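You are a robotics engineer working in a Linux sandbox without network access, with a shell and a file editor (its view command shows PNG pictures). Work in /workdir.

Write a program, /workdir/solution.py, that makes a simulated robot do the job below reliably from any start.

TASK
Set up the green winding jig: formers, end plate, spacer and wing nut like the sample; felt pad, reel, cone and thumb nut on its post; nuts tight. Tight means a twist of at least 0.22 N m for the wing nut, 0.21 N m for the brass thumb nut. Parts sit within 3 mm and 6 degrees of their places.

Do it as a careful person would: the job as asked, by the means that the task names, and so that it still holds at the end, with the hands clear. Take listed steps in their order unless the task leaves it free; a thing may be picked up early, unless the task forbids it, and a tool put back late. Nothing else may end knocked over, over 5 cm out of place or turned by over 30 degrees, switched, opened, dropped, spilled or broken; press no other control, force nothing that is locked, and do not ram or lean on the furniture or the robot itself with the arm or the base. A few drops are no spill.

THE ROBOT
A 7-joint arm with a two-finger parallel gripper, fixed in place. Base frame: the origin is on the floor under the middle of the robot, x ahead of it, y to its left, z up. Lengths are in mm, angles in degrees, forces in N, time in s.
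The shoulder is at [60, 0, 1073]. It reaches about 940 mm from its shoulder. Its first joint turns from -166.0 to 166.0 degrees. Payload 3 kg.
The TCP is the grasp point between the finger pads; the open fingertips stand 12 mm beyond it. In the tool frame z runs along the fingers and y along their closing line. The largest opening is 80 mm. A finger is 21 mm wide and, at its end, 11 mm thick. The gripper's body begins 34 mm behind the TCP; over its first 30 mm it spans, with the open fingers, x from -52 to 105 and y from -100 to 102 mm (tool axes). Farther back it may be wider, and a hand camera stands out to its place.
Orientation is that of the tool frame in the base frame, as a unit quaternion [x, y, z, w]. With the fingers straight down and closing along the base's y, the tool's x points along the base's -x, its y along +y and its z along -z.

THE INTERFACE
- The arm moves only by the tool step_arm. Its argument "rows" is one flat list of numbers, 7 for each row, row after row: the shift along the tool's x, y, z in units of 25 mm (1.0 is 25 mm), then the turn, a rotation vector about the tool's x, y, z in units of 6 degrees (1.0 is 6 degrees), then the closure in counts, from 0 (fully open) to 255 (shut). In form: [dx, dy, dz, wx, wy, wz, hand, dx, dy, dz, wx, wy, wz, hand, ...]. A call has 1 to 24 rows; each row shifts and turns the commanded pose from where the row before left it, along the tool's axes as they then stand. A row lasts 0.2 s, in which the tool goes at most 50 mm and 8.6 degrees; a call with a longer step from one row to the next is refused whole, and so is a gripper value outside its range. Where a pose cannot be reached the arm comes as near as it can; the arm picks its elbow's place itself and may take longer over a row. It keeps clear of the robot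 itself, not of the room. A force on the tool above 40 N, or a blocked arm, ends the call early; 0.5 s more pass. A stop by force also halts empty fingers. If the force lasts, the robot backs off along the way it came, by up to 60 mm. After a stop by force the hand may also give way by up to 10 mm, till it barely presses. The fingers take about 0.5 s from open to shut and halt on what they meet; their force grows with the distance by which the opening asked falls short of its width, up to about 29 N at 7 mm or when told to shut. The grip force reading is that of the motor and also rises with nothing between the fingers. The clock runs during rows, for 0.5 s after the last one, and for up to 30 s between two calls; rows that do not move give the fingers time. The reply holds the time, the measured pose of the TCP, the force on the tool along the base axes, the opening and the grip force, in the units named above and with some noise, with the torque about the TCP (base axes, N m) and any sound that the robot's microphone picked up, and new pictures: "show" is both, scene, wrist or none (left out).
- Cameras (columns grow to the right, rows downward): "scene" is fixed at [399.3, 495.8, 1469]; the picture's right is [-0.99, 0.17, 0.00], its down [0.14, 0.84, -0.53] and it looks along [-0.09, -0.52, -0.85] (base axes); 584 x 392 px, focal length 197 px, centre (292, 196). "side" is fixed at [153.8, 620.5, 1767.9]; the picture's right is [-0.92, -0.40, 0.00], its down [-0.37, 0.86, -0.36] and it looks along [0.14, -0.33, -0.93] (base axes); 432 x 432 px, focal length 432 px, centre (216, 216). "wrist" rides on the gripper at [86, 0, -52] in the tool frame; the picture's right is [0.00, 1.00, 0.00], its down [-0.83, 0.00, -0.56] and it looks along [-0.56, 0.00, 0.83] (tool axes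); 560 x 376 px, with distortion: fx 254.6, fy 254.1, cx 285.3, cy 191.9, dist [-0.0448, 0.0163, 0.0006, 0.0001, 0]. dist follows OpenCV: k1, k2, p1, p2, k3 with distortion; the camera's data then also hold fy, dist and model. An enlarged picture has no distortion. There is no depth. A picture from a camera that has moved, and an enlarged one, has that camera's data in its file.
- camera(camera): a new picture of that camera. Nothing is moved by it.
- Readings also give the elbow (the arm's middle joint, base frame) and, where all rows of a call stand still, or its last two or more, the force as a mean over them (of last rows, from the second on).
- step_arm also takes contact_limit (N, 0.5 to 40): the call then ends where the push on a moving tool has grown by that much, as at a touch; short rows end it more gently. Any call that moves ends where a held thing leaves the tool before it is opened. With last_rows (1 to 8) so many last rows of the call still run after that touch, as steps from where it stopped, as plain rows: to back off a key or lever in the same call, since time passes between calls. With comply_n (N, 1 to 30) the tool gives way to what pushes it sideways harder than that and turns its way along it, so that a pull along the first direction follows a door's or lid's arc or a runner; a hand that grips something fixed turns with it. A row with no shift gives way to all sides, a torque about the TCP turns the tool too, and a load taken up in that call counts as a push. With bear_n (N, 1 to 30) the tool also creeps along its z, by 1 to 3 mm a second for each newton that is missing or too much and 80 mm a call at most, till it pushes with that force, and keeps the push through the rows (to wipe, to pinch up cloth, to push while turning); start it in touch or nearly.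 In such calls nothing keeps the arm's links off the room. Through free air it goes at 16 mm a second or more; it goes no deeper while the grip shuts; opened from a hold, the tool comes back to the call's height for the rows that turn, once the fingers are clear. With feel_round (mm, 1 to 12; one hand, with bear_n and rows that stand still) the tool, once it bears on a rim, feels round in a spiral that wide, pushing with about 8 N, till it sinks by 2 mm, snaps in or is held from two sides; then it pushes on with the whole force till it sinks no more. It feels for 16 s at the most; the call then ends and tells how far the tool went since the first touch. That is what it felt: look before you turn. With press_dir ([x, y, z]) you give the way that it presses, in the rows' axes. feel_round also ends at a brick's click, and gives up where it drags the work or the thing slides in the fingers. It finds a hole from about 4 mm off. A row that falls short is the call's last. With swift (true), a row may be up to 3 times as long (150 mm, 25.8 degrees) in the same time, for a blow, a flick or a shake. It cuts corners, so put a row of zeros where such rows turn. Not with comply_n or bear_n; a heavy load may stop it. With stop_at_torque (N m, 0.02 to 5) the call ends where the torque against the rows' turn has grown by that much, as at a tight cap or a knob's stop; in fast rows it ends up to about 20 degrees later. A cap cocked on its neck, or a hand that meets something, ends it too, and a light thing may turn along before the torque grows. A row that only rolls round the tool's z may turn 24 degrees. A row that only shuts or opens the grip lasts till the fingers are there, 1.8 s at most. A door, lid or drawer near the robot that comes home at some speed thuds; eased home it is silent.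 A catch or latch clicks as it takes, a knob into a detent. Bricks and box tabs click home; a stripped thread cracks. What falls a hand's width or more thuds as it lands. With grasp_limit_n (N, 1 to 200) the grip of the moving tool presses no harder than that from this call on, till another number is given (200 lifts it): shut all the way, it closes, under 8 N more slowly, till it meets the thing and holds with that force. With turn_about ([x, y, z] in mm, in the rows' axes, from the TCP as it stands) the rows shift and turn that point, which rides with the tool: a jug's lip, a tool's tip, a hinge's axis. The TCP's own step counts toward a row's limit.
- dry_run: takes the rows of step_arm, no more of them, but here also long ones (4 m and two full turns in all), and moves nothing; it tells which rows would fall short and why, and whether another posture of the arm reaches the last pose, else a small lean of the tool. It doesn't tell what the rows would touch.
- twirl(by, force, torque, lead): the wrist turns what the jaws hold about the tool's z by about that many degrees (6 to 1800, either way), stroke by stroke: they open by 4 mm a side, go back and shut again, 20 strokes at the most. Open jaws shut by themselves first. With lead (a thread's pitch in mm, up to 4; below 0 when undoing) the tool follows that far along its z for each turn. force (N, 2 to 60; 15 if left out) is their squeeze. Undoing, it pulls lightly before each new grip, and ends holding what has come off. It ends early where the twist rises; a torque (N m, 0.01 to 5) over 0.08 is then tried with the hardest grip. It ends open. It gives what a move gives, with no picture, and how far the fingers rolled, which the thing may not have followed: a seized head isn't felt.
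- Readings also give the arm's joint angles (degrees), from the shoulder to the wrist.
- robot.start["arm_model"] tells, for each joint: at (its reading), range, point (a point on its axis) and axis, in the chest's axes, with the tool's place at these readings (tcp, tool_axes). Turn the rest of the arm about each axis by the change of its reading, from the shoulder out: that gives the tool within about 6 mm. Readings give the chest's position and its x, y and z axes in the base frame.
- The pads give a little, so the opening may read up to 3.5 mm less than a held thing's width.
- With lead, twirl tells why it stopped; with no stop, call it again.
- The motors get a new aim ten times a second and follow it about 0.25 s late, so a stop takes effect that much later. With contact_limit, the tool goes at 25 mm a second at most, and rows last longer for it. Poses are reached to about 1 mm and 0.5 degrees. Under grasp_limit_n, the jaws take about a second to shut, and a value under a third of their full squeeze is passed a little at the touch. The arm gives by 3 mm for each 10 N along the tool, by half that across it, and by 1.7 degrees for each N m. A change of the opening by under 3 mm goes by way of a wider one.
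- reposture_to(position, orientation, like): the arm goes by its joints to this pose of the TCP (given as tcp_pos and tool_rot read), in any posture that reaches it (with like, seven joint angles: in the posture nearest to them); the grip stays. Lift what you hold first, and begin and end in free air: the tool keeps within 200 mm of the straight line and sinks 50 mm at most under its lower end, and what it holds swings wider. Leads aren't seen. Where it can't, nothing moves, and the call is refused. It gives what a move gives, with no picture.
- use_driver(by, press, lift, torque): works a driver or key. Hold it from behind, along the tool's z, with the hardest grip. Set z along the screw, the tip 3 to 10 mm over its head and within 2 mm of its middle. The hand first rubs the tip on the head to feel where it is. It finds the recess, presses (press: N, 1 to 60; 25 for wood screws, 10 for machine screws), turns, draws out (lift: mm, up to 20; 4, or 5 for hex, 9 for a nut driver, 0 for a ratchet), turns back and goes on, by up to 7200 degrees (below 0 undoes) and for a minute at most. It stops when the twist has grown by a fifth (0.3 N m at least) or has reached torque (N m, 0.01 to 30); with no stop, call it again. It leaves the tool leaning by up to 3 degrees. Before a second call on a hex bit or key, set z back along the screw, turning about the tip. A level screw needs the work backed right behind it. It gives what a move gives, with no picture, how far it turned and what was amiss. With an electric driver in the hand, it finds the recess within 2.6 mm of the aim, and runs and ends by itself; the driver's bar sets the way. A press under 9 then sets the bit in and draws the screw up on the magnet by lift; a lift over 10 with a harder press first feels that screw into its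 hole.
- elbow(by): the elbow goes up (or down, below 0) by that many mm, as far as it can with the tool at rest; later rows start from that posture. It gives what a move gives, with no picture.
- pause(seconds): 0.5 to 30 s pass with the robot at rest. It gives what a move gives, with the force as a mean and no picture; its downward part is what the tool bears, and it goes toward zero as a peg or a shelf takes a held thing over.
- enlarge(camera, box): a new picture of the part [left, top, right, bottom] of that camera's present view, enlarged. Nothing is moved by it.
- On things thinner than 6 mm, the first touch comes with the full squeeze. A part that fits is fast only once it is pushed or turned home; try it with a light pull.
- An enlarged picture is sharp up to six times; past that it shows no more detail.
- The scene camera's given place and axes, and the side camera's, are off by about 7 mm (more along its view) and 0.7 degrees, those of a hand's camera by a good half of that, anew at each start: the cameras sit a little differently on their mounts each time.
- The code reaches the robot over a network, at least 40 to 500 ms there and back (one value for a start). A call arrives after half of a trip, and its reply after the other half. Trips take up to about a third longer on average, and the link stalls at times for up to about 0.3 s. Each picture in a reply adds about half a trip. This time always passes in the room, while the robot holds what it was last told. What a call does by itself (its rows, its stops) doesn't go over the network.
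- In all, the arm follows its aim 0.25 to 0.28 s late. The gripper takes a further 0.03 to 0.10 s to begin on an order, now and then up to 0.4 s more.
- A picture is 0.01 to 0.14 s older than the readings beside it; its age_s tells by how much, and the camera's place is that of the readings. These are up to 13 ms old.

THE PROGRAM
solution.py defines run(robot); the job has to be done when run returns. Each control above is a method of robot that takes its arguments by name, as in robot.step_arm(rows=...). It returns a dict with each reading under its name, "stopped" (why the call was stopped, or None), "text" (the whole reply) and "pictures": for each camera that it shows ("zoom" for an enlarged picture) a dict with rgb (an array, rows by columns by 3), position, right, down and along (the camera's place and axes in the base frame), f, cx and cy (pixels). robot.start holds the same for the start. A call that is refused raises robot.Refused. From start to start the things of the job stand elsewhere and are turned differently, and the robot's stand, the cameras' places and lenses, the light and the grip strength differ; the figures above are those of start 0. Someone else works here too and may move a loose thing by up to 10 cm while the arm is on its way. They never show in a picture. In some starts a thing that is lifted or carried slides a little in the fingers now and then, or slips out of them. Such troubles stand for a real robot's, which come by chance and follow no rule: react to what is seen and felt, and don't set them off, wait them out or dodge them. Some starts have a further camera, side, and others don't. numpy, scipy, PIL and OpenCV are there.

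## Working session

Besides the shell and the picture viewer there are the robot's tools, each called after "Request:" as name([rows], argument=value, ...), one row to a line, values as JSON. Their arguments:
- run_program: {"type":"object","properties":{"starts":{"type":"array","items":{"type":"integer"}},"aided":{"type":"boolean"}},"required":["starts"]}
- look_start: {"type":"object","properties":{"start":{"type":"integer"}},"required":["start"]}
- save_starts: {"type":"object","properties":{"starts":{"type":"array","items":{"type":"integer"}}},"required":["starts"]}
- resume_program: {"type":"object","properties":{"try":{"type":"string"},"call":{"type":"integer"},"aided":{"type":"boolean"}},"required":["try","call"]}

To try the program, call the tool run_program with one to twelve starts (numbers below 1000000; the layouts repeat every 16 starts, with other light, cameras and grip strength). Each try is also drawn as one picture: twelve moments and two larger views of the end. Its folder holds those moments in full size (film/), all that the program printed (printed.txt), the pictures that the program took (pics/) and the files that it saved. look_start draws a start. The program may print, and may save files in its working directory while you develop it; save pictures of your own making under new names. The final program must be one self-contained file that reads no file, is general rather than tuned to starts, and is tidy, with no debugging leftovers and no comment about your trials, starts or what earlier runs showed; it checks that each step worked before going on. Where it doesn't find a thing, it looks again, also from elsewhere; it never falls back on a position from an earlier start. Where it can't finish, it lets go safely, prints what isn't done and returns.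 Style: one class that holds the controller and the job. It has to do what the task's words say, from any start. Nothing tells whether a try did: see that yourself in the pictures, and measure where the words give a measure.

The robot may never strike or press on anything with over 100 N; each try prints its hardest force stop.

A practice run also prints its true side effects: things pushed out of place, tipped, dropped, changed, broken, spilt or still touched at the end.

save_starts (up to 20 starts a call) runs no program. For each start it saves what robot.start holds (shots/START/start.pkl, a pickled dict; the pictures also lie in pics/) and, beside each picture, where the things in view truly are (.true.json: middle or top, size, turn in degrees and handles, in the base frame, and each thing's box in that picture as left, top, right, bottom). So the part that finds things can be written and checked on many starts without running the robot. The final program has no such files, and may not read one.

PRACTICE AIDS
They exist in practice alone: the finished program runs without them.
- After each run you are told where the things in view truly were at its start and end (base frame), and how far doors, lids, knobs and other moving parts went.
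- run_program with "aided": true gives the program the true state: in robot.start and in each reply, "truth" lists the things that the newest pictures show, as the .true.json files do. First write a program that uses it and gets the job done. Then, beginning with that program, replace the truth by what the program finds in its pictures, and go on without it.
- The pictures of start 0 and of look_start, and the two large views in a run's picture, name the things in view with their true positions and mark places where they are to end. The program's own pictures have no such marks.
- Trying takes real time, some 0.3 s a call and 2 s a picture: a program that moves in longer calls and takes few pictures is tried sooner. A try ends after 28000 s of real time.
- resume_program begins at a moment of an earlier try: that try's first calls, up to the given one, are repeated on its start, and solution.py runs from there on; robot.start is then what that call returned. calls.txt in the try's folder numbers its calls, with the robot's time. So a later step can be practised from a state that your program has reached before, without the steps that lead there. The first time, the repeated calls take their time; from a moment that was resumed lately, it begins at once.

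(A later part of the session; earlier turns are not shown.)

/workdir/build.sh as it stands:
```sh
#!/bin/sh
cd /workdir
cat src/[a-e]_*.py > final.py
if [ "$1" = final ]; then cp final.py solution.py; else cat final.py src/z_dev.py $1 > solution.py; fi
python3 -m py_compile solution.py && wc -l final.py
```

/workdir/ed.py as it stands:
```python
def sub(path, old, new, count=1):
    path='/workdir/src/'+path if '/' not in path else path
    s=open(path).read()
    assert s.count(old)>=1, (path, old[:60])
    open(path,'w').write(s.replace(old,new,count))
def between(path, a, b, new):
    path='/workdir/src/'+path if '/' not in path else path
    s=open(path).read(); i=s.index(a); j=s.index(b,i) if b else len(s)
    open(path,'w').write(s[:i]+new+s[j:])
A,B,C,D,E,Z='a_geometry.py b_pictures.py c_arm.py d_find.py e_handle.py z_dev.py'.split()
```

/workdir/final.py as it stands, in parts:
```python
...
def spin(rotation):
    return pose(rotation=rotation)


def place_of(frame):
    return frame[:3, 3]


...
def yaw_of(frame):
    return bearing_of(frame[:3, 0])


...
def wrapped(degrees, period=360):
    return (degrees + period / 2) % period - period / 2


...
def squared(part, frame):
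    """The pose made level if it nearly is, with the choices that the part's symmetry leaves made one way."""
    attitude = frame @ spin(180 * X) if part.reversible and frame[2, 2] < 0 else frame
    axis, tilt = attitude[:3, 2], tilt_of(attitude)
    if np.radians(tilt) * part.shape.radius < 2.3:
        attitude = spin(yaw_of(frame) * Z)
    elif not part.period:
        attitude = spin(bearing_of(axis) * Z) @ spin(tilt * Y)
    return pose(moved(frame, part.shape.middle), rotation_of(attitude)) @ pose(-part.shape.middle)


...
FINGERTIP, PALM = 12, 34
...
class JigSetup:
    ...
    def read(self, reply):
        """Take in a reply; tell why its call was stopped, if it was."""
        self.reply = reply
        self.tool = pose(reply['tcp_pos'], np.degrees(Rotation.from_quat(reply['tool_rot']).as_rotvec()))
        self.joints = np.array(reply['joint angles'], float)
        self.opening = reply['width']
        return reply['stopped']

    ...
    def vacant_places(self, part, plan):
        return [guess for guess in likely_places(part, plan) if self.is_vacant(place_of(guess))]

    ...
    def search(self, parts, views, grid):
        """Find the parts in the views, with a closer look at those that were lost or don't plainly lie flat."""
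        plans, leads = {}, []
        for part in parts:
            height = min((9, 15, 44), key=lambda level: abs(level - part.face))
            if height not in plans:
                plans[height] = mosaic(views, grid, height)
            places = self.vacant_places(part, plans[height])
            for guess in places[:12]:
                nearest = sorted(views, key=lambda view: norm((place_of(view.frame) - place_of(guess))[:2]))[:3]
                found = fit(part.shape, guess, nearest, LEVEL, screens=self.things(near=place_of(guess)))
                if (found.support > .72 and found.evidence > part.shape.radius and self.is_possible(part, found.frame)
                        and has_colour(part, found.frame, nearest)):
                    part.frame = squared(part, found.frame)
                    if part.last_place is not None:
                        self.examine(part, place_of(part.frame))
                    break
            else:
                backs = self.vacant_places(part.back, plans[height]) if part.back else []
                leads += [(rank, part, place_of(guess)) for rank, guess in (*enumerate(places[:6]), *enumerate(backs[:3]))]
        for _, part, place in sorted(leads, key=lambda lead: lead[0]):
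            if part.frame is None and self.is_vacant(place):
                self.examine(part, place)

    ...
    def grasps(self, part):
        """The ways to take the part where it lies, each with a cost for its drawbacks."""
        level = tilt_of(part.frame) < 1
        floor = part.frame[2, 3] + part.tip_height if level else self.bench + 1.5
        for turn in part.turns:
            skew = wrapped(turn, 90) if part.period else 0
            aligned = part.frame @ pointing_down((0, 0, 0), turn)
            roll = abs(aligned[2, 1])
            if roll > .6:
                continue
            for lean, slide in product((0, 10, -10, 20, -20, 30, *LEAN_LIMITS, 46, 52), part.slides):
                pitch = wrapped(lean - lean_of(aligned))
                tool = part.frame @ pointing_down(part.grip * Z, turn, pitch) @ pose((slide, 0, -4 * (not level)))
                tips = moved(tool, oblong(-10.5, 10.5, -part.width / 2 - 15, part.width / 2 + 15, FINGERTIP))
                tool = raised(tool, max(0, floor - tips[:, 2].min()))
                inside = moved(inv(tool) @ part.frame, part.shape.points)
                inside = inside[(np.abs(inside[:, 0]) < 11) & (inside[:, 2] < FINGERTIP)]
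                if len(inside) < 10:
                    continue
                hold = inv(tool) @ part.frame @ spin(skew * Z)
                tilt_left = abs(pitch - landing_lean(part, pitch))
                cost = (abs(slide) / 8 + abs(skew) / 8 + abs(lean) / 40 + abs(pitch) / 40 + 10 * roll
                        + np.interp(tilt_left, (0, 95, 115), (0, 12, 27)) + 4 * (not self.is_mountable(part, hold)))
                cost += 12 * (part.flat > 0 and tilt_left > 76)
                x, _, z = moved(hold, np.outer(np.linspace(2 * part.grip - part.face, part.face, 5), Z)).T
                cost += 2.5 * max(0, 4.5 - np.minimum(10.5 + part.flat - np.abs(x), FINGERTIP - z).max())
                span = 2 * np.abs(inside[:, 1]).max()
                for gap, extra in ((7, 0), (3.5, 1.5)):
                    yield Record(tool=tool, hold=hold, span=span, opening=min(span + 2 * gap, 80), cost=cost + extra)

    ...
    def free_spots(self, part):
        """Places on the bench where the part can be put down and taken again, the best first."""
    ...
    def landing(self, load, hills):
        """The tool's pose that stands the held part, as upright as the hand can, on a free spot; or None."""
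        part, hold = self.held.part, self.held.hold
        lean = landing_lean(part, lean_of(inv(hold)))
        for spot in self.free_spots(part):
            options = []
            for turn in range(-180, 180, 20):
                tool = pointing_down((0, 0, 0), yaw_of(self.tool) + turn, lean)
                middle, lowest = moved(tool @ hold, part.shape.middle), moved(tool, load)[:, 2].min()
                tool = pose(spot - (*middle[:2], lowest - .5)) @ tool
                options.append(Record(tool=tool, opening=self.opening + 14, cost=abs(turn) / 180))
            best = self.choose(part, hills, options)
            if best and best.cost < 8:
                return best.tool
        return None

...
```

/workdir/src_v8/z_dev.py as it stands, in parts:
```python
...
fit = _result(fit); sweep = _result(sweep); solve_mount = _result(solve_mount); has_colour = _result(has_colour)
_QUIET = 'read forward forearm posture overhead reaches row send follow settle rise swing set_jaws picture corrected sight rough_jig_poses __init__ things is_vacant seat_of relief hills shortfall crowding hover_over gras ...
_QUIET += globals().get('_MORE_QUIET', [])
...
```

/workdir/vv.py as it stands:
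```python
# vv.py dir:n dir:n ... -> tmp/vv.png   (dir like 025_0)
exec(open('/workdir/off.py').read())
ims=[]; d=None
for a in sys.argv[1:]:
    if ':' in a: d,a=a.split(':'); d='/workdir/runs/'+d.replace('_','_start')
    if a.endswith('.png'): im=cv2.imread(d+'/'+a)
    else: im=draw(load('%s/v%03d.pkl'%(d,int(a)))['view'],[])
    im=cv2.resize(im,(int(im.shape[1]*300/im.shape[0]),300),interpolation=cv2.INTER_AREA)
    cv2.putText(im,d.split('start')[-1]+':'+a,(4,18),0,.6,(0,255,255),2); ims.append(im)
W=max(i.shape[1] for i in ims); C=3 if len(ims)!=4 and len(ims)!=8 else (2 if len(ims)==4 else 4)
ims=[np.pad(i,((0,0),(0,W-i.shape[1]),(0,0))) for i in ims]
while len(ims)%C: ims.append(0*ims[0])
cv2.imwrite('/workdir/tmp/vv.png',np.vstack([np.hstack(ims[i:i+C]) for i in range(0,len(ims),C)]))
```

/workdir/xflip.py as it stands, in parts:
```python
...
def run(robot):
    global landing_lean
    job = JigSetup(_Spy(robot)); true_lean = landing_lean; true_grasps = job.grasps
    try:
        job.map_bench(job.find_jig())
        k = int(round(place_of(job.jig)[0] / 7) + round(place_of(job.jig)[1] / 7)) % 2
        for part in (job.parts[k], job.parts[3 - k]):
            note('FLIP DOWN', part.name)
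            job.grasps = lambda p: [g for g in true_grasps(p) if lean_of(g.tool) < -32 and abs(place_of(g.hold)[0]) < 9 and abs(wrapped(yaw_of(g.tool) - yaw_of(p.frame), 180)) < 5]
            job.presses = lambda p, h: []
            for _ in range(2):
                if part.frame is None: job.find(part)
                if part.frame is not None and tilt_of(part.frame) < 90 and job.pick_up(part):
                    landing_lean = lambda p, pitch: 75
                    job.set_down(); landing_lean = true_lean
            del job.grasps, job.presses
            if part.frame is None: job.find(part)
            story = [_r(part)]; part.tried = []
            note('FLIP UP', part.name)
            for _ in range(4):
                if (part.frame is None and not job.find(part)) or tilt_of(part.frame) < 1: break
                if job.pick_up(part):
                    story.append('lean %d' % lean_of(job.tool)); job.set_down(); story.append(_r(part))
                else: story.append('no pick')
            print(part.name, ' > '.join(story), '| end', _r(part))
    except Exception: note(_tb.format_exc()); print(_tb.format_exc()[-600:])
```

Request:
run_program(starts=[1,2,4,7,9,12,13,15])

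```text
start 1: the program ran to its end; ended at 336 s after 166 calls; force stops 0; side effects: none; picture: runs/066_start1/film.png
truly, at the start (base frame, mm): largest former middle [677.0, 255.0, 767.0], turned 21.0 degrees; large former middle [523.0, 203.0, 767.0], turned 152.0 degrees; small former middle [863.0, 11.0, 767.0], turned -29.0 degrees; smallest former middle [643.0, 92.0, 767.0], turned -144.0 degrees; end plate middle [561.0, 391.0, 765.0], turned 55.0 degrees; aluminium spacer middle [715.0, 36.0, 768.0], turned -93.0 degrees; red felt pad middle [774.0, -64.0, 764.0], turned -4.0 degrees; copper reel middle [729.0, 142.0, 782.0], turned -55.0 degrees; black cone middle [489.0, 461.0, 768.0], turned 13.0 degrees; wing nut middle [555.0, 306.0, 768.0], turned 103.0 degrees; brass thumb nut middle [408.0, 540.0, 767.0], turned 96.0 degrees
truly, at the end (base frame, mm): largest former middle [677.0, 255.0, 767.0], turned 21.0 degrees; large former middle [558.0, 175.0, 767.0], turned 155.0 degrees; small former middle [864.0, 14.0, 767.0], turned -29.0 degrees; smallest former middle [643.0, 92.0, 767.0], turned -144.0 degrees; end plate middle [561.0, 391.0, 765.0], turned 55.0 degrees; aluminium spacer middle [715.0, 36.0, 768.0], turned -93.0 degrees; red felt pad middle [774.0, -64.0, 764.0], turned -4.0 degrees; copper reel middle [729.0, 142.0, 782.0], turned -55.0 degrees; black cone middle [489.0, 461.0, 768.0], turned 13.0 degrees; wing nut middle [555.0, 306.0, 768.0], turned 103.0 degrees; brass thumb nut middle [408.0, 540.0, 767.0], turned 96.0 degrees; oil can middle [916.0, 152.0, 853.0], turned 155.0 degrees; rewound fan stator middle [919.0, 354.0, 837.0], turned -155.0 degrees; rewound fan bottom cover middle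 [919.0, 354.0, 778.0], turned -155.0 degrees
large former [539.0, 189.0, 776.0] y29 t179 > lean -32 > lost | end [559.0, 176.0, 760.0] y65 t0
small former [865.0, 15.0, 760.0] y61 t0 | end [865.0, 15.0, 760.0] y61 t0

start 2: the program ran to its end; ended at 326 s after 165 calls; force stops 0; side effects: none; picture: runs/066_start2/film.png
truly, at the start (base frame, mm): largest former middle [701.0, -307.0, 767.0], turned -93.0 degrees; large former middle [825.0, -70.0, 767.0], turned -59.0 degrees; small former middle [692.0, -468.0, 767.0], turned 180.0 degrees; smallest former middle [689.0, -166.0, 767.0], turned 83.0 degrees; end plate middle [807.0, 101.0, 765.0], turned -162.0 degrees; aluminium spacer middle [697.0, -98.0, 768.0], turned 125.0 degrees; red felt pad middle [773.0, -495.0, 764.0], turned -141.0 degrees; copper reel middle [792.0, -415.0, 782.0], turned -82.0 degrees; black cone middle [844.0, 62.0, 773.0], turned 53.0 degrees; wing nut middle [799.0, -221.0, 768.0], turned 49.0 degrees; brass thumb nut middle [768.0, 186.0, 767.0], turned -114.0 degrees
truly, at the end (base frame, mm): largest former middle [662.0, -312.0, 767.0], turned -70.0 degrees; large former middle [825.0, -70.0, 767.0], turned -59.0 degrees; small former middle [692.0, -468.0, 767.0], turned 180.0 degrees; smallest former middle [694.0, -190.0, 767.0], turned 98.0 degrees; end plate middle [807.0, 101.0, 765.0], turned -162.0 degrees; aluminium spacer middle [697.0, -98.0, 768.0], turned 125.0 degrees; red felt pad middle [773.0, -495.0, 764.0], turned -141.0 degrees; copper reel middle [792.0, -415.0, 782.0], turned -82.0 degrees; black cone middle [844.0, 62.0, 773.0], turned 53.0 degrees; wing nut middle [799.0, -221.0, 768.0], turned 49.0 degrees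; brass thumb nut middle [768.0, 186.0, 767.0], turned -114.0 degrees
The largest former slipped out of the fingers.
largest former [717.0, -293.0, 776.0] y-149 t179 > lean -33 > lost > lean -32 > lost | end [663.0, -312.0, 760.0] y20 t0
smallest former [735.0, -186.0, 775.0] y-172 t179 > lean -32 > [695.0, -190.0, 760.0] y7 t0 | end [695.0, -190.0, 760.0] y7 t0

start 4: the program ran to its end; ended at 352 s after 188 calls; force stops 0; side effects: none; picture: runs/066_start4/film.png
truly, at the start (base frame, mm): largest former middle [301.0, 535.0, 767.0], turned 57.0 degrees; large former middle [200.0, 454.0, 767.0], turned -116.0 degrees; small former middle [366.0, 240.0, 767.0], turned -55.0 degrees; smallest former middle [287.0, 330.0, 767.0], turned -54.0 degrees; end plate middle [394.0, 429.0, 765.0], turned -46.0 degrees; aluminium spacer middle [122.0, 390.0, 768.0], turned 160.0 degrees; red felt pad middle [486.0, 261.0, 764.0], turned 5.0 degrees; copper reel middle [455.0, 152.0, 782.0], turned 114.0 degrees; black cone middle [43.0, 686.0, 768.0], turned 64.0 degrees; wing nut middle [215.0, 609.0, 768.0], turned 125.0 degrees; brass thumb nut middle [149.0, 479.0, 775.0], turned -114.0 degrees; oil can middle [562.0, 364.0, 853.0], turned 155.0 degrees
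truly, at the end (base frame, mm): largest former middle [301.0, 535.0, 767.0], turned 57.0 degrees; large former middle [221.0, 419.0, 767.0], turned -65.0 degrees; small former middle [390.0, 312.0, 767.0], turned -176.0 degrees; smallest former middle [287.0, 330.0, 767.0], turned -54.0 degrees; end plate middle [394.0, 429.0, 765.0], turned -46.0 degrees; aluminium spacer middle [122.0, 390.0, 768.0], turned 160.0 degrees; red felt pad middle [486.0, 261.0, 764.0], turned 5.0 degrees; copper reel middle [455.0, 152.0, 782.0], turned 114.0 degrees; black cone middle [43.0, 686.0, 768.0], turned 64.0 degrees; wing nut middle [215.0, 609.0, 768.0], turned 125.0 degrees; brass thumb nut middle [138.0, 476.0, 772.0], turned -178.0 degrees; oil can middle [564.0, 363.0, 853.0], turned 150.0 degrees
large former [253.0, 413.0, 776.0] y128 t178 > lean -32 > [222.0, 419.0, 760.0] y-155 t0 | end [222.0, 419.0, 760.0] y-155 t0
small former [364.0, 297.0, 775.0] y160 t179 > lean -33 > [372.0, 293.0, 775.0] y144 t179 > lean -33 > [376.0, 292.0, 775.0] y138 t179 > lean -33 > [390.0, 311.0, 760.0] y94 t0 | end [390.0, 311.0, 760.0] y94 t0

start 7: the program ran to its end; ended at 234 s after 128 calls; force stops 0; side effects: none; picture: runs/066_start7/film.png
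truly, at the start (base frame, mm): largest former middle [181.0, -638.0, 767.0], turned -128.0 degrees; large former middle [367.0, -426.0, 767.0], turned -96.0 degrees; small former middle [98.0, -708.0, 767.0], turned 70.0 degrees; smallest former middle [237.0, -538.0, 767.0], turned 132.0 degrees; end plate middle [553.0, -447.0, 765.0], turned 57.0 degrees; aluminium spacer middle [288.0, -613.0, 768.0], turned 13.0 degrees; red felt pad middle [392.0, -631.0, 764.0], turned -63.0 degrees; copper reel middle [202.0, -770.0, 782.0], turned -140.0 degrees; black cone middle [447.0, -526.0, 768.0], turned 74.0 degrees; wing nut middle [337.0, -678.0, 768.0], turned -3.0 degrees; brass thumb nut middle [571.0, -363.0, 767.0], turned 144.0 degrees; cone holder middle [608.0, -226.0, 768.0], turned -45.0 degrees; sample former set middle [711.0, -195.0, 823.0], turned -135.0 degrees
truly, at the end (base frame, mm): largest former middle [181.0, -638.0, 767.0], turned -128.0 degrees; large former middle [350.0, -518.0, 767.0], turned -172.0 degrees; small former middle [79.0, -679.0, 767.0], turned 49.0 degrees; smallest former middle [237.0, -538.0, 767.0], turned 132.0 degrees; end plate middle [553.0, -447.0, 765.0], turned 57.0 degrees; aluminium spacer middle [288.0, -613.0, 768.0], turned 13.0 degrees; red felt pad middle [392.0, -631.0, 764.0], turned -63.0 degrees; copper reel middle [202.0, -770.0, 782.0], turned -140.0 degrees; black cone middle [447.0, -526.0, 768.0], turned 74.0 degrees; wing nut middle [337.0, -678.0, 768.0], turned -3.0 degrees; brass thumb nut middle [571.0, -363.0, 767.0], turned 144.0 degrees; oil can middle [293.0, -845.0, 853.0], turned 65.0 degrees
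large former [346.0, -520.0, 776.0] y107 t179 > lean -33 > [349.0, -517.0, 760.0] y97 t0 | end [349.0, -517.0, 760.0] y97 t0
small former [85.0, -704.0, 775.0] y-175 t179 > lean -33 > [79.0, -679.0, 760.0] y139 t0 | end [79.0, -679.0, 760.0] y139 t0

start 9: the program ran to its end; ended at 289 s after 148 calls; force stops 0; side effects: none; picture: runs/066_start9/film.png
truly, at the start (base frame, mm): largest former middle [745.0, 142.0, 767.0], turned -45.0 degrees; large former middle [567.0, 245.0, 767.0], turned -123.0 degrees; small former middle [828.0, 40.0, 767.0], turned -5.0 degrees; smallest former middle [694.0, 289.0, 767.0], turned -59.0 degrees; end plate middle [587.0, 499.0, 765.0], turned -137.0 degrees; aluminium spacer middle [519.0, 541.0, 768.0], turned -152.0 degrees; red felt pad middle [837.0, 286.0, 764.0], turned 97.0 degrees; copper reel middle [629.0, 373.0, 782.0], turned 145.0 degrees; black cone middle [469.0, 594.0, 768.0], turned 177.0 degrees; wing nut middle [874.0, 145.0, 768.0], turned 172.0 degrees; brass thumb nut middle [415.0, 396.0, 770.0], turned -114.0 degrees; cone holder middle [368.0, 537.0, 768.0], turned 45.0 degrees
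truly, at the end (base frame, mm): largest former middle [745.0, 142.0, 767.0], turned -45.0 degrees; large former middle [591.0, 249.0, 767.0], turned -176.0 degrees; small former middle [830.0, 40.0, 767.0], turned -5.0 degrees; smallest former middle [694.0, 289.0, 767.0], turned -59.0 degrees; end plate middle [587.0, 499.0, 765.0], turned -137.0 degrees; aluminium spacer middle [519.0, 541.0, 768.0], turned -152.0 degrees; red felt pad middle [837.0, 286.0, 764.0], turned 97.0 degrees; copper reel middle [629.0, 373.0, 782.0], turned 145.0 degrees; black cone middle [469.0, 594.0, 768.0], turned 177.0 degrees; wing nut middle [874.0, 145.0, 768.0], turned 172.0 degrees; brass thumb nut middle [415.0, 396.0, 770.0], turned -114.0 degrees; oil can middle [987.0, 223.0, 853.0], turned 155.0 degrees
large former [583.0, 272.0, 776.0] y-109 t179 > lean -33 > lost | end [591.0, 250.0, 761.0] y-85 t0
small former [831.0, 41.0, 761.0] y84 t0 | end [831.0, 41.0, 761.0] y84 t0

start 12: the program ran to its end; ended at 461 s after 236 calls; force stops 0; side effects: none; picture: runs/066_start12/film.png
truly, at the start (base frame, mm): largest former middle [427.0, 576.0, 767.0], turned -4.0 degrees; large former middle [316.0, 739.0, 767.0], turned -48.0 degrees; small former middle [532.0, 659.0, 767.0], turned -3.0 degrees; smallest former middle [306.0, 577.0, 767.0], turned -6.0 degrees; end plate middle [199.0, 743.0, 765.0], turned 175.0 degrees; aluminium spacer middle [185.0, 662.0, 768.0], turned -155.0 degrees; red felt pad middle [445.0, 691.0, 764.0], turned 119.0 degrees; copper reel middle [602.0, 535.0, 782.0], turned 12.0 degrees; black cone middle [140.0, 515.0, 768.0], turned 124.0 degrees; wing nut middle [523.0, 532.0, 768.0], turned 132.0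 degrees; brass thumb nut middle [80.0, 692.0, 767.0], turned 51.0 degrees
truly, at the end (base frame, mm): largest former middle [427.0, 576.0, 767.0], turned -4.0 degrees; large former middle [290.0, 669.0, 767.0], turned 78.0 degrees; small former middle [519.0, 643.0, 767.0], turned 91.0 degrees; smallest former middle [306.0, 577.0, 767.0], turned -6.0 degrees; end plate middle [199.0, 743.0, 765.0], turned 175.0 degrees; aluminium spacer middle [185.0, 662.0, 768.0], turned -155.0 degrees; red felt pad middle [445.0, 691.0, 764.0], turned 119.0 degrees; copper reel middle [602.0, 535.0, 782.0], turned 12.0 degrees; black cone middle [140.0, 515.0, 768.0], turned 124.0 degrees; wing nut middle [520.0, 532.0, 768.0], turned 130.0 degrees; brass thumb nut middle [80.0, 692.0, 767.0], turned 51.0 degrees; oil can middle [540.0, 805.0, 853.0], turned -160.0 degrees; rewound fan stator middle [400.0, 950.0, 837.0], turned -110.0 degrees; rewound fan bottom cover middle [400.0, 950.0, 778.0], turned -110.0 degrees
large former [281.0, 661.0, 776.0] y-32 t178 > lean -32 > [281.0, 659.0, 776.0] y147 t179 > lean -33 > [282.0, 658.0, 776.0] y-31 t178 > lean -32 > [290.0, 668.0, 760.0] y167 t0 | end [290.0, 668.0, 760.0] y167 t0
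small former [558.0, 650.0, 776.0] y1 t179 > no pick > no pick > no pick > no pick | end lost

start 13: the program ran to its end; ended at 308 s after 169 calls; force stops 0; side effects: none; picture: runs/066_start13/film.png
truly, at the start (base frame, mm): largest former middle [599.0, 107.0, 767.0], turned -51.0 degrees; large former middle [429.0, 237.0, 767.0], turned 104.0 degrees; small former middle [665.0, 29.0, 767.0], turned -58.0 degrees; smallest former middle [566.0, 217.0, 767.0], turned -50.0 degrees; end plate middle [448.0, 420.0, 765.0], turned 9.0 degrees; aluminium spacer middle [315.0, 256.0, 768.0], turned 38.0 degrees; red felt pad middle [652.0, 199.0, 764.0], turned -45.0 degrees; copper reel middle [556.0, 334.0, 782.0], turned -138.0 degrees; black cone middle [350.0, 527.0, 768.0], turned 57.0 degrees; wing nut middle [522.0, 148.0, 768.0], turned 157.0 degrees; brass thumb nut middle [91.0, 525.0, 767.0], turned 105.0 degrees; cone holder middle [191.0, 502.0, 768.0], turned 45.0 degrees; sample former set middle [159.0, 605.0, 823.0], turned -45.0 degrees
truly, at the end (base frame, mm): largest former middle [599.0, 107.0, 767.0], turned -51.0 degrees; large former middle [429.0, 210.0, 767.0], turned 151.0 degrees; small former middle [651.0, -1.0, 767.0], turned -41.0 degrees; smallest former middle [566.0, 217.0, 767.0], turned -50.0 degrees; end plate middle [448.0, 420.0, 765.0], turned 9.0 degrees; aluminium spacer middle [315.0, 256.0, 768.0], turned 38.0 degrees; red felt pad middle [652.0, 199.0, 764.0], turned -45.0 degrees; copper reel middle [556.0, 334.0, 782.0], turned -138.0 degrees; black cone middle [350.0, 527.0, 768.0], turned 57.0 degrees; wing nut middle [522.0, 148.0, 768.0], turned 157.0 degrees; brass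 thumb nut middle [91.0, 525.0, 767.0], turned 105.0 degrees; oil can middle [810.0, 187.0, 853.0], turned 155.0 degrees
The large former slipped out of the fingers.
large former [457.0, 257.0, 775.0] y-156 t179 > lean -32 > lost | end [428.0, 211.0, 760.0] y61 t0
small former [659.0, 30.0, 776.0] y113 t179 > lean -32 > [650.0, -1.0, 760.0] y49 t0 | end [650.0, -1.0, 760.0] y49 t0

start 15: the program ran to its end; ended at 451 s after 240 calls; force stops 0; side effects: none; picture: runs/066_start15/film.png
truly, at the start (base frame, mm): largest former middle [620.0, -293.0, 767.0], turned -96.0 degrees; large former middle [569.0, -76.0, 767.0], turned -17.0 degrees; small former middle [782.0, -142.0, 767.0], turned -133.0 degrees; smallest former middle [632.0, -198.0, 767.0], turned -91.0 degrees; end plate middle [787.0, -25.0, 765.0], turned -61.0 degrees; aluminium spacer middle [726.0, 152.0, 768.0], turned 101.0 degrees; red felt pad middle [588.0, -430.0, 764.0], turned 3.0 degrees; copper reel middle [727.0, -360.0, 782.0], turned -91.0 degrees; black cone middle [588.0, 151.0, 780.0], turned 6.0 degrees; wing nut middle [725.0, -461.0, 768.0], turned -159.0 degrees; brass thumb nut middle [681.0, 230.0, 772.0], turned 126.0 degrees
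truly, at the end (base frame, mm): largest former middle [620.0, -293.0, 767.0], turned -96.0 degrees; large former middle [638.0, -90.0, 767.0], turned -73.0 degrees; small former middle [726.0, -167.0, 767.0], turned 142.0 degrees; smallest former middle [632.0, -198.0, 767.0], turned -91.0 degrees; end plate middle [787.0, -25.0, 765.0], turned -61.0 degrees; aluminium spacer middle [726.0, 152.0, 768.0], turned 101.0 degrees; red felt pad middle [588.0, -430.0, 764.0], turned 3.0 degrees; copper reel middle [727.0, -360.0, 782.0], turned -91.0 degrees; black cone middle [588.0, 151.0, 780.0], turned 6.0 degrees; wing nut middle [725.0, -461.0, 768.0], turned -159.0 degrees; brass thumb nut middle [681.0, 230.0, 772.0], turned 126.0 degrees; oil can middle [855.0, -390.0, 853.0], turned 110.0 degrees; plastic tub middle [950.0, -10.0, 803.0], turned 90.0 degrees
large former [638.0, -112.0, 776.0] y-136 t179 > lean -33 > lost | end [637.0, -90.0, 760.0] y-162 t0
small former [727.0, -171.0, 776.0] y35 t178 > lean -33 > [728.0, -168.0, 776.0] y49 t178 > lean -33 > [727.0, -168.0, 776.0] y49 t178 > lean -32 > [726.0, -168.0, 776.0] y-128 t179 > lean -32 > [725.0, -167.0, 776.0] y51 t178 | end [725.0, -167.0, 776.0] y51 t178
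```

```bash
cd /workdir && cat > fl.py <<'EOF'
import re,sys
d,n=sys.argv[1],sys.argv[2]
L=open(d+'/log.txt').read().split('\n')
i=[k for k,l in enumerate(L) if 'FLIP UP '+n in l][0]
out=[]
for l in L[i+1:]:
    s=l.strip()
    if 'FLIP' in s: break
    if s.startswith(('err','STOPTEXT','= sweep','> lower','> choose','> route','< route','> view_r','< view_r','> free','< free','= has','> landing','> look_again','> set_down','< set_down','> pick_up')): continue
    if s.startswith('= fit') : continue
    if ' repo ' in s and 'limit' not in s: continue
    s=re.sub(r' cpu .*| t\d+(?= <)| Tz \S+|frame=','',s).replace('stopped in row','STOP').replace("{'contact_limit': 4}",'cl').replace('the force on the tool changed by as much as was ask','touch')
    out.append(s[:175])
print('\n'.join(out[int(sys.argv[3]):int(sys.argv[4])]))
EOF
python3 fl.py runs/066_start15 small 0 52; echo; echo; python3 fl.py runs/066_start12 small 0 40
```

```text
< choose {tool=<733.0 -164.3 778.1 y-132.9 t33.0> hold=<9.0 -0.0 -3.4 y-180.0 t34.0> span=67.58 opening=80 cost=25.22}
#178 step 1  <734.3 -165.7 1005.3 y-132.9 t33.0> F [-0.2, -0.5, -0.6] w 79.8 0.0 q [-24, 24, 5, 100, 39, 50, -91]
#179 step 3  <734.1 -165.9 872.4 y-132.8 t33.2> F [0.3, 0.4, 0.6] w 79.8 0.0 q [-23, 36, 6, 100, 46, 40, -102]
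< look_again [{<724.8 -172.1 776.0 y36.3 t1.5> support=0.62 evidence=75.26} view70]
#181 step 1  <732.0 -166.8 873.1 y-132.4 t33.0> F [-1.7, 0.0, 0.1] w 79.8 0.0 q [-23, 36, 6, 101, 45, 40, -102]
#182 step 20 cl <731.0 -166.2 778.2 y-132.4 t33.1> F [0.0, 0.0, 0.0] w 79.8 0.0 q [-25, 47, 8, 97, 48, 34, -108]
< lower 0.07
#183 step 1  <731.0 -166.4 778.4 y-132.4 t33.1> F [0.3, 0.2, 0.8] w 59.4 41.1 q [-25, 47, 8, 97, 48, 34, -108]
< pick_up True
< choose None
< choose None
< choose None
< choose None
< choose None
< choose None
< landing None
#184 step 1 cl <731.0 -166.4 778.4 y-132.4 t33.1> F [0.2, 0.1, -0.1] w 59.4 41.3 q [-25, 47, 8, 97, 48, 34, -108]
< lower -0.43
#185 step 1  <731.0 -166.4 778.3 y-132.4 t33.1> F [-0.4, 0.5, 0.8] w 73.4 0.0 q [-25, 47, 8, 97, 48, 34, -108]
> examine small former [724.5, -173.4, 760.1]
#186 step 6  <729.8 -161.6 1003.4 y-132.4 t33.1> F [0.1, 0.2, 0.3] w 73.4 0.0 q [-24, 24, 5, 101, 39, 50, -92]
< examine True
< choose {tool=<734.2 -161.1 778.2 y-129.2 t33.0> hold=<8.9 0.0 -3.4 y-180.0 t34.4> span=60.02 opening=74.02 cost=23.69}
#194 step 1  <732.5 -159.7 1005.5 y-129.1 t33.1> F [-0.2, -0.7, -0.4] w 73.4 0.1 q [-23, 23, 5, 102, 39, 48, -94]
#195 step 3  <730.1 -160.3 875.3 y-129.1 t33.2> F [-0.5, 0.0, 0.7] w 73.4 0.0 q [-23, 35, 6, 103, 47, 38, -105]
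< look_again [{<727.4 -169.1 776.2 y51.3 t1.9> support=0.71 evidence=99.81} view74]
#197 step 1  <729.4 -160.9 875.5 y-127.6 t33.1> F [0.2, -0.2, 0.0] w 73.4 0.0 q [-23, 35, 6, 102, 46, 39, -106]
#198 step 20 cl <732.9 -161.4 779.1 y-127.6 t33.1> F [0.4, 0.3, -0.5] w 73.4 0.1 q [-25, 47, 9, 97, 49, 33, -112]
< lower 0.88
#199 step 1  <732.9 -161.3 779.2 y-127.6 t33.1> F [0.5, -1.2, -0.4] w 58.9 41.0 q [-25, 47, 9, 97, 49, 33, -112]
< pick_up True
< choose None
< choose None
< choose None
< choose None
< choose None
< choose None
< landing None
#200 step 1 cl <732.9 -161.3 779.9 y-127.6 t33.1> F [0.2, 0.2, 0.1] w 58.9 41.1 q [-25, 47, 9, 97, 49, 33, -112]
< lower 0.20
#201 step 1  <732.9 -161.3 780.0 y-127.6 t33.1> F [0.6, -0.2, 0.1] w 72.6 0.1 q [-25, 47, 9, 97, 49, 33, -112]
> examine small former [727.2, -168.9, 760.1]
#202 step 6  <733.0 -161.4 1004.7 y-127.7 t32.9> F [-0.2, 0.1, -0.4] w 72.6 0.1 q [-23, 24, 5, 100, 39, 49, -95]
< examine True
< choose {tool=<732.7 -161.1 778.1 y-131.0 t33.0> hold=<8.9 -0.0 -3.5 y180.0 t34.3> span=60.02 opening=74.02 cost=23.65}
#210 step 1  <733.8 -162.5 1005.5 y-130.9 t33.0> F [1.2, -0.2, 0.5] w 74.0 0.0 q [-22, 24, 3, 99, 39, 52, -93]
#211 step 3  <735.5 -164.1 873.3 y-130.9 t33.1> F [0.2, -0.3, 0.7] w 74.0 0.1 q [-23, 37, 6, 100, 45, 41, -102]
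< look_again [{<726.0 -168.8 776.1 y50.9 t1.7> support=0.64 evidence=80.07} view78]
#213 step 1  <734.3 -164.4 873.5 y-129.9 t33.1> F [0.8, -0.4, -0.4] w 74.0 0.0 q [-24, 37, 6, 100, 44, 42, -103]
#214 step 20 cl <731.4 -161.7 778.0 y-130.0 t33.0> F [-0.1, 0.9, -0.2] w 74.0 0.1 q [-25, 47, 9, 96, 47, 35, -109]
< lower -0.06
#215 step 1  <731.4 -161.7 777.9 y-130.0 t33.0> F [0.4, 0.2, 0.0] w 59.0 41.0 q [-25, 47, 9, 96, 47, 35, -109]


< choose {tool=<555.1 649.7 777.5 y14.4 t128.0> hold=<0.5 -0.1 3.8 y-0.0 t52.8> span=67.66 opening=80 cost=38.14}
< choose {tool=<523.0 637.3 788.9 y143.3 t5.0> pull=<-12.9 -43.1 0.0 y0.0 t0.0> opening=0 cost=2.92}
> draw_clear small former {tool=<523.0 637.3 788.9 y143.3 t5.0> pull=<-12.9 -43.1 0.0 y0.0 t0.0> opening=0 cost=2.92} array
#163 step 1  <522.9 637.3 1005.1 y143.1 t5.1> F [0.6, -0.1, 0.2] w 0.0 27.6 q [53, 56, 0, 42, 5, 82, 89]
#164 step 4  <523.8 638.3 835.2 y143.1 t5.1> F [-0.2, -0.3, -0.3] w 0.0 27.4 q [53, 64, 0, 53, 5, 64, 88]
#165 step 10 cl <522.6 637.6 787.6 y143.1 t5.1> F [0.0, -1.1, 0.2] w 0.0 27.5 q [53, 69, 0, 51, 5, 60, 87] STOP 10: touch
#166 step 1 cl <522.8 637.4 787.5 y143.6 t5.2> F [-0.6, -0.7, 2.7] w 0.0 27.1 q [53, 69, 1, 51, 5, 60, 87]
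< lower 1.61
#167 step 8 {'bear_n': 6, 'press_dir': [-0.08715574274765814, -1.2246467991473527e-16, 0.9961946980917452]} <511.2 595.1 787.5 y143.7 t5.1> F [0.1, 1.7, 5.6] w 0.0 27.3 q [51,
#168 step 6  <510.1 594.0 1000.7 y143.5 t4.8> F [-0.3, 0.1, -0.3] w 0.0 27.6 q [52, 41, 0, 69, 5, 71, 87]
< draw_clear None
< pick_up False
> find small former
> examine_stacks small former []
< examine_stacks None
> view_from_above [[648.2, 650.5, 760.0] [558.2, 740.5, 760.0] [468.2, 650.5, 760.0] [558.2, 560.5, 760.0]]
#169 step 1  <510.1 594.1 1000.7 y143.5 t4.8> F [0.0, -0.9, 0.2] w 80.2 0.0 q [52, 41, 0, 69, 5, 71, 87]
< view_from_above [view49 view50]
> search [small former] [view49 view50] {matrix=<378.2 470.5 760.0 y0.0 t0.0> size=[240 240] cell=1.50}
> vacant_places small former {grid={matrix=<378.2 470.5 760.0 y0.0 t0.0> size=[240 240] cell=1.50} edges=array rgb=array}
< vacant_places [<432.2 557.5 760.0 y60.0 t0.0> <460.7 686.5 760.0 y170.0 t0.0>]
> vacant_places flange {grid={matrix=<378.2 470.5 760.0 y0.0 t0.0> size=[240 240] cell=1.50} edges=array rgb=array}
< vacant_places [<546.2 608.5 760.0 y0.0 t0.0>]
> examine small former [432.2, 557.5, 760.0]
< examine False
> examine small former [546.2, 608.5, 760.0]
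< examine True
< search None
< find True
< choose {tool=<555.8 604.8 777.6 y157.5 t33.0> hold=<9.2 0.0 -3.8 y-0.0 t31.6> span=74.78 opening=80 cost=29.84}
#187 step 1  <556.2 605.8 1005.2 y157.9 t32.6> F [1.0, -0.4, -0.2] w 80.2 0.1 q [59, 46, -3, 64, -32, 68, 91]
#188 step 3  <555.8 604.8 874.3 y157.4 t33.2> F [0.0, 0.2, -0.3] w 80.2 0.0 q [60, 55, -5, 66, -34, 58, 99]
< look_again [{<541.9 608.9 775.8 y-179.4 t1.6> support=0.41 evidence=16.53} view57]
< pick_up False
> find small former
> examine_stacks small former []
< examine_stacks None
> view_from_above [[636.8, 608.6, 760.0] [546.8, 698.6, 760.0] [456.8, 608.6, 760.0] [546.8, 518.6, 760.0]]
#190 step 1  <555.4 604.9 873.1 y157.5 t33.0> F [1.4, 0.4, 0.7] w 80.2 0.0 q [60, 55, -5, 66, -34, 58, 99]
#191 step 4  <555.7 605.1 1004.7 y157.5 t32.9> F [0.4, 0.6, 0.0] w 80.2 0.1 q [60, 46, -4, 64, -32, 68, 92]
```

```bash
cd /workdir; python3 fl.py runs/066_start4 small 0 200 | grep -v "choose None" | cut -c1-150 | head -62; echo; python3 fl.py runs/066_start12 large 0 200 | grep "< choose {\|landing\|< look_ag\|< carry" | cut -c1-150; python3 vv.py 066_12:57 066_15:70 74 066_2:27
```

```text
< choose {tool=<357.5 303.9 777.7 y-44.1 t33.0> hold=<9.3 -0.0 -3.1 y180.0 t33.3> span=74.75 opening=80 cost=23.22}
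#140 step 1  <358.8 304.4 1004.6 y-44.2 t33.1> F [-0.4, 0.0, 0.2] w 80.0 0.0 q [35, -11, -1, 142, 36, 62, -123]
#141 step 3  <357.0 305.4 874.5 y-44.2 t33.2> F [0.2, 0.1, 0.0] w 80.0 0.0 q [36, 6, 1, 145, 47, 47, -138]
< look_again [{<364.5 297.1 775.2 y160.0 t0.8> support=0.85 evidence=150.88} view50]
#143 step 1  <357.7 304.6 873.2 y-44.7 t33.2> F [0.9, 0.0, 0.1] w 80.0 0.0 q [36, 6, 1, 145, 47, 47, -138]
#144 step 20 cl <357.3 304.3 777.3 y-44.6 t33.1> F [0.7, -1.0, -0.3] w 80.0 0.1 q [34, 22, 4, 141, 57, 38, -150]
< lower -0.37
#145 step 1  <357.4 304.2 776.9 y-44.6 t33.1> F [0.1, -0.5, 0.3] w 60.8 23.8 q [34, 22, 4, 141, 57, 38, -150]
< pick_up True
< landing None
#146 step 1 cl <357.3 304.2 776.9 y-44.6 t33.1> F [-0.3, 0.4, -0.4] w 60.8 24.0 q [34, 22, 4, 141, 57, 38, -150]
< lower -0.57
#147 step 1  <357.3 304.2 777.0 y-44.6 t33.1> F [0.3, 0.3, 0.5] w 74.8 0.1 q [34, 22, 4, 141, 57, 38, -150]
> examine small former [364.1, 297.5, 759.9]
#148 step 6  <358.7 304.1 1004.1 y-44.6 t32.9> F [-0.9, 0.5, -0.3] w 74.8 0.0 q [32, -11, 2, 142, 37, 62, -124]
< examine True
< choose {tool=<365.4 300.3 777.5 y-47.6 t33.0> hold=<9.2 -0.0 -3.3 y180.0 t33.4> span=67.55 opening=80 cost=24.73}
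#156 step 1  <366.3 300.8 1004.4 y-47.8 t33.0> F [0.1, 0.6, 0.2] w 79.5 0.1 q [36, -11, -2, 143, 37, 61, -122]
#157 step 3  <363.5 304.0 873.4 y-47.7 t33.2> F [0.6, 0.1, -0.1] w 79.5 0.1 q [37, 6, 0, 145, 49, 46, -137]
< look_again [{<372.1 293.0 775.3 y144.2 t0.6> support=0.87 evidence=130.80} view54]
#159 step 1  <365.0 301.8 873.3 y-48.3 t32.9> F [0.5, -0.1, -0.1] w 79.5 0.1 q [37, 6, -1, 145, 50, 46, -137]
#160 step 20 cl <366.1 301.0 777.3 y-48.3 t32.9> F [0.1, 0.2, 0.1] w 79.5 0.1 q [35, 22, 3, 141, 60, 38, -150]
< lower -0.19
#161 step 1  <365.9 301.0 777.3 y-48.2 t33.1> F [-0.1, -0.2, -0.9] w 60.4 23.4 q [35, 22, 3, 141, 60, 37, -150]
< pick_up True
< landing None
#162 step 1 cl <365.9 301.0 777.3 y-48.2 t33.1> F [0.0, 0.4, -0.1] w 60.4 23.6 q [35, 22, 3, 141, 60, 37, -150]
< lower -0.53
#163 step 1  <366.0 301.0 777.3 y-48.2 t33.0> F [0.6, -0.4, 0.1] w 74.4 0.1 q [35, 22, 3, 141, 60, 37, -150]
> examine small former [372.4, 293.9, 759.9]
#164 step 6  <364.1 301.1 1007.5 y-48.3 t32.8> F [-0.4, 1.0, 0.5] w 74.4 0.1 q [33, -12, 0, 143, 38, 61, -121]
< examine True
< choose {tool=<377.2 290.7 777.7 y-42.5 t33.0> hold=<-0.5 -0.1 3.1 y180.0 t32.6> span=60.22 opening=74.22 cost=20.65}
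#172 step 1  <378.4 291.3 1004.8 y-42.5 t33.2> F [-0.1, -0.2, -0.5] w 74.4 0.1 q [32, -9, 0, 140, 35, 65, -126]
#173 step 3  <380.1 292.4 874.0 y-42.5 t33.2> F [0.1, -1.1, 0.3] w 74.4 0.1 q [32, 8, 1, 142, 43, 50, -139]
< look_again [{<375.0 292.5 775.4 y138.1 t0.8> support=0.69 evidence=144.55} view58]
#175 step 1  <378.8 292.9 873.5 y-42.5 t33.1> F [-0.7, -0.4, 0.5] w 74.4 0.1 q [32, 8, 1, 142, 44, 49, -139]
#176 step 20 cl <377.1 291.0 778.2 y-42.5 t33.1> F [0.8, 0.0, -0.2] w 74.4 0.1 q [31, 23, 4, 139, 52, 40, -150]
< lower 0.52
#177 step 1  <377.1 291.1 778.1 y-42.5 t33.1> F [-0.1, 0.5, -0.4] w 59.3 24.3 q [31, 23, 4, 139, 52, 40, -150]
< pick_up True
< choose {tool=<387.4 294.6 807.4 y-82.5 t105.0> opening=73.30 cost=6.18}
< landing <387.4 294.6 807.4 y-82.5 t105.0>
> carry <387.4 294.6 807.4 y-82.5 t105.0> array
#178 step 22  <388.6 295.7 917.5 y-82.3 t105.1> F [-0.9, 0.1, -0.3] w 59.3 24.1 q [75, 33, -16, 110, -33, 102, -28]
< carry True
#179 step 2  <388.2 296.8 853.4 y-81.8 t105.1> F [0.2, -0.4, 0.0] w 59.3 23.7 q [73, 41, -15, 108, -31, 97, -26]
#180 step 10 cl <388.1 295.4 808.6 y-81.6 t105.2> F [0.3, 0.5, 0.1] w 59.3 24.1 q [73, 46, -15, 106, -29, 94, -24]
< lower 1.24
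#181 step 1  <388.1 295.4 808.7 y-81.9 t105.2> F [0.5, -0.4, 0.1] w 73.3 0.1 q [73, 46, -15, 106, -29, 94, -24]
> examine small former [389.6, 285.1, 759.9]
#182 step 6  <387.6 293.9 1006.6 y-81.7 t105.4> F [0.5, -0.3, 0.2] w 73.3 0.0 q [75, 23, -16, 111, -36, 110, -32]
< examine True


< choose {tool=<272.7 665.8 777.7 y-33.3 t33.0> hold=<8.8 -0.0 -3.6 y0.0 t34.1> span=68.01 opening=80 cost=21.80}
< look_again [{<281.5 660.2 775.9 y-30.7 t1.3> support=0.55 evidence=63.29} view32]
< choose {tool=<275.2 671.4 801.0 y169.1 t105.0> opening=81.10 cost=12.41}
< choose {tool=<334.4 699.4 801.0 y149.1 t105.0> opening=81.10 cost=13.31}
< choose {tool=<-78.8 713.2 801.0 y169.1 t105.0> opening=81.10 cost=62.53}
< choose {tool=<-279.0 798.5 801.0 y69.1 t105.0> opening=81.10 cost=85.94}
< choose {tool=<-327.0 720.5 801.0 y69.1 t105.0> opening=81.10 cost=51.05}
< landing None
< choose {tool=<272.6 664.5 777.3 y-32.1 t33.0> hold=<8.9 -0.0 -3.7 y180.0 t33.7> span=68.00 opening=80 cost=21.76}
< look_again [{<280.8 659.3 775.5 y150.1 t0.7> support=0.62 evidence=86.43} view36]
< choose {tool=<274.9 671.5 801.2 y169.9 t105.0> opening=80.90 cost=7.27}
< landing <274.9 671.5 801.2 y169.9 t105.0>
< carry False
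< choose {tool=<283.4 656.0 777.6 y-43.5 t33.0> hold=<-1.1 -0.1 2.7 y-0.0 t34.3> span=75.41 opening=80 cost=21.49}
< look_again [{<282.5 656.5 775.9 y-31.8 t1.4> support=0.65 evidence=133.22} view40]
< choose {tool=<278.0 668.7 812.2 y156.1 t105.0> opening=81.40 cost=4.77}
< landing <278.0 668.7 812.2 y156.1 t105.0>
< carry True
```

View /workdir/tmp/vv.png

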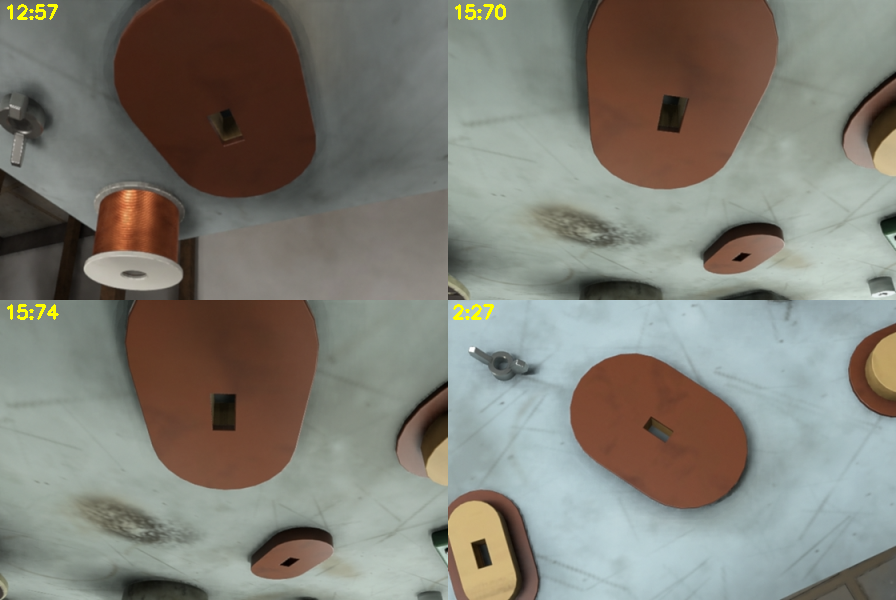

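```bash
cd /workdir && python3 fl.py runs/066_start12 large 0 200 | grep -B1 -A9 "< landing <274" | cut -c1-210; grep -c "landing None" runs/06[0-5]*/log.txt runs/059*/log.txt | grep -v ":0"; for s in 1 2 4 7 9 12 13 15; do awk '/FLIP UP/{u=1} /FLIP DOWN/{u=0} u' runs/066_start$s/log.txt | grep -B1 "< landing <" | grep choose | sed 's/.*cost=/cost /; s/}.*//' | tr '\n' ' '; done; echo; grep -h "limit at\|fell short\|blocked" runs/066*/log.txt | cut -c1-200 | head
```

```text
< choose {tool=<274.9 671.5 801.2 y169.9 t105.0> opening=80.90 cost=7.27}
< landing <274.9 671.5 801.2 y169.9 t105.0>
> carry <274.9 671.5 801.2 y169.9 t105.0> array
#101 step 6  <272.6 662.8 1004.8 y-30.1 t33.3> F [0.0, 0.2, 0.2] w 66.9 38.0 q [60, 29, 6, 92, 35, 62, -102]
# reposture_to REFUSED it found no way there; nothing moved
< carry False
#103 step 24 cl <273.3 663.6 887.2 y-30.0 t33.2> F [0.2, 0.9, -0.9] w 66.9 38.5 q [61, 38, 6, 94, 38, 52, -110]
#104 step 22 cl <273.6 663.3 778.9 y-30.1 t33.1> F [-0.4, 0.2, -1.0] w 66.9 37.8 q [59, 50, 9, 90, 39, 44, -115]
< lower 1.20
#105 step 1  <273.7 663.1 778.7 y-30.1 t33.1> F [-0.7, 0.3, -0.1] w 80.1 0.2 q [59, 50, 9, 90, 39, 44, -115]
> examine large former [281.9, 658.3, 760.0]
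cost 1.79 cost 0.89 cost 0.67 cost 3.08 cost 2.85 cost 6.18 cost 1.68 cost 0.78 cost 0.89 cost 7.27 cost 4.77 cost 2.41 cost 0.67 cost 2.97 
```

```bash
cd /workdir && cat > tmp/e75.py <<'EOF'
from ed import *
sub(A, '''    if np.radians(tilt) * part.shape.radius < 2.3:
        attitude = spin(yaw_of(frame) * Z)
''', '''    if np.radians(abs(wrapped(tilt, 180))) * part.shape.radius < 2.3:
        attitude = spin(yaw_of(frame) * Z) @ spin(180 * (tilt > 90) * X)
''')
sub(D, '''                backs = self.vacant_places(part.back, plans[height]) if part.back else []
                leads += [(rank, part, place_of(guess)) for rank, guess in (*enumerate(places[:6]), *enumerate(backs[:3]))]
''', '''                backs = self.vacant_places(part.back, plans[height])[:3] if part.back else []
                leads += [(rank, part, place_of(guess)) for rank, guess in (*enumerate(places[:6]), *enumerate(backs))]
''')
sub(D, '''                cost += 12 * (part.flat > 0 and tilt_left > 76)
''', '''                stays_upside_down = part.flat > 0 and abs(pitch) > 110 and (tilt_left > 76 or slide < 0)
''')
sub(D, '''                cost += 2.5 * max(0, 4.5 - np.minimum(10.5 + part.flat - np.abs(x), FINGERTIP - z).max())
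''', '''                depth = np.minimum(10.5 + part.flat - np.abs(x), FINGERTIP - z).max()
                cost += 2.5 * max(0, 4.5 - depth) + 12 * stays_upside_down
''')
sub(E, '''        for spot in self.free_spots(part):
''', '''        for limit, spot in product((8, 20), self.free_spots(part)):
''')
sub(E, "if best and best.cost < 8:", "if best and best.cost < limit:")
sub(Z, "_QUIET = 'read forward", "_QUIET = 'vacant_places read forward")
EOF
PYTHONPATH=. python3 tmp/e75.py && sed -i 's/k = int(round(place_of(job.jig)\[0\] \/ 7) + round(place_of(job.jig)\[1\] \/ 7)) % 2/k = int(round(place_of(job.jig)[0] \/ 7) + round(place_of(job.jig)[1] \/ 7)) % 2 * (abs(place_of(job.jig)[1]) > 590 or place_of(job.jig)[0] > 600)/' xflip.py && ./build.sh xflip.py; awk 'length>120' final.py; sed -n '/def grasps/,/def presses/p' final.py
```

```text
1495 final.py
    def grasps(self, part):
        """The ways to take the part where it lies, each with a cost for its drawbacks."""
        level = tilt_of(part.frame) < 1
        floor = part.frame[2, 3] + part.tip_height if level else self.bench + 1.5
        for turn in part.turns:
            skew = wrapped(turn, 90) if part.period else 0
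            aligned = part.frame @ pointing_down((0, 0, 0), turn)
            roll = abs(aligned[2, 1])
            if roll > .6:
                continue
            for lean, slide in product((0, 10, -10, 20, -20, 30, *LEAN_LIMITS, 46, 52), part.slides):
                pitch = wrapped(lean - lean_of(aligned))
                tool = part.frame @ pointing_down(part.grip * Z, turn, pitch) @ pose((slide, 0, -4 * (not level)))
                tips = moved(tool, oblong(-10.5, 10.5, -part.width / 2 - 15, part.width / 2 + 15, FINGERTIP))
                tool = raised(tool, max(0, floor - tips[:, 2].min()))
                inside = moved(inv(tool) @ part.frame, part.shape.points)
                inside = inside[(np.abs(inside[:, 0]) < 11) & (inside[:, 2] < FINGERTIP)]
                if len(inside) < 10:
                    continue
                hold = inv(tool) @ part.frame @ spin(skew * Z)
                tilt_left = abs(pitch - landing_lean(part, pitch))
                cost = (abs(slide) / 8 + abs(skew) / 8 + abs(lean) / 40 + abs(pitch) / 40 + 10 * roll
                        + np.interp(tilt_left, (0, 95, 115), (0, 12, 27)) + 4 * (not self.is_mountable(part, hold)))
                stays_upside_down = part.flat > 0 and abs(pitch) > 110 and (tilt_left > 76 or slide < 0)
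                x, _, z = moved(hold, np.outer(np.linspace(2 * part.grip - part.face, part.face, 5), Z)).T
                depth = np.minimum(10.5 + part.flat - np.abs(x), FINGERTIP - z).max()
                cost += 2.5 * max(0, 4.5 - depth) + 12 * stays_upside_down
                span = 2 * np.abs(inside[:, 1]).max()
                for gap, extra in ((7, 0), (3.5, 1.5)):
                    yield Record(tool=tool, hold=hold, span=span, opening=min(span + 2 * gap, 80), cost=cost + extra)

    def presses(self, part, hills):
```

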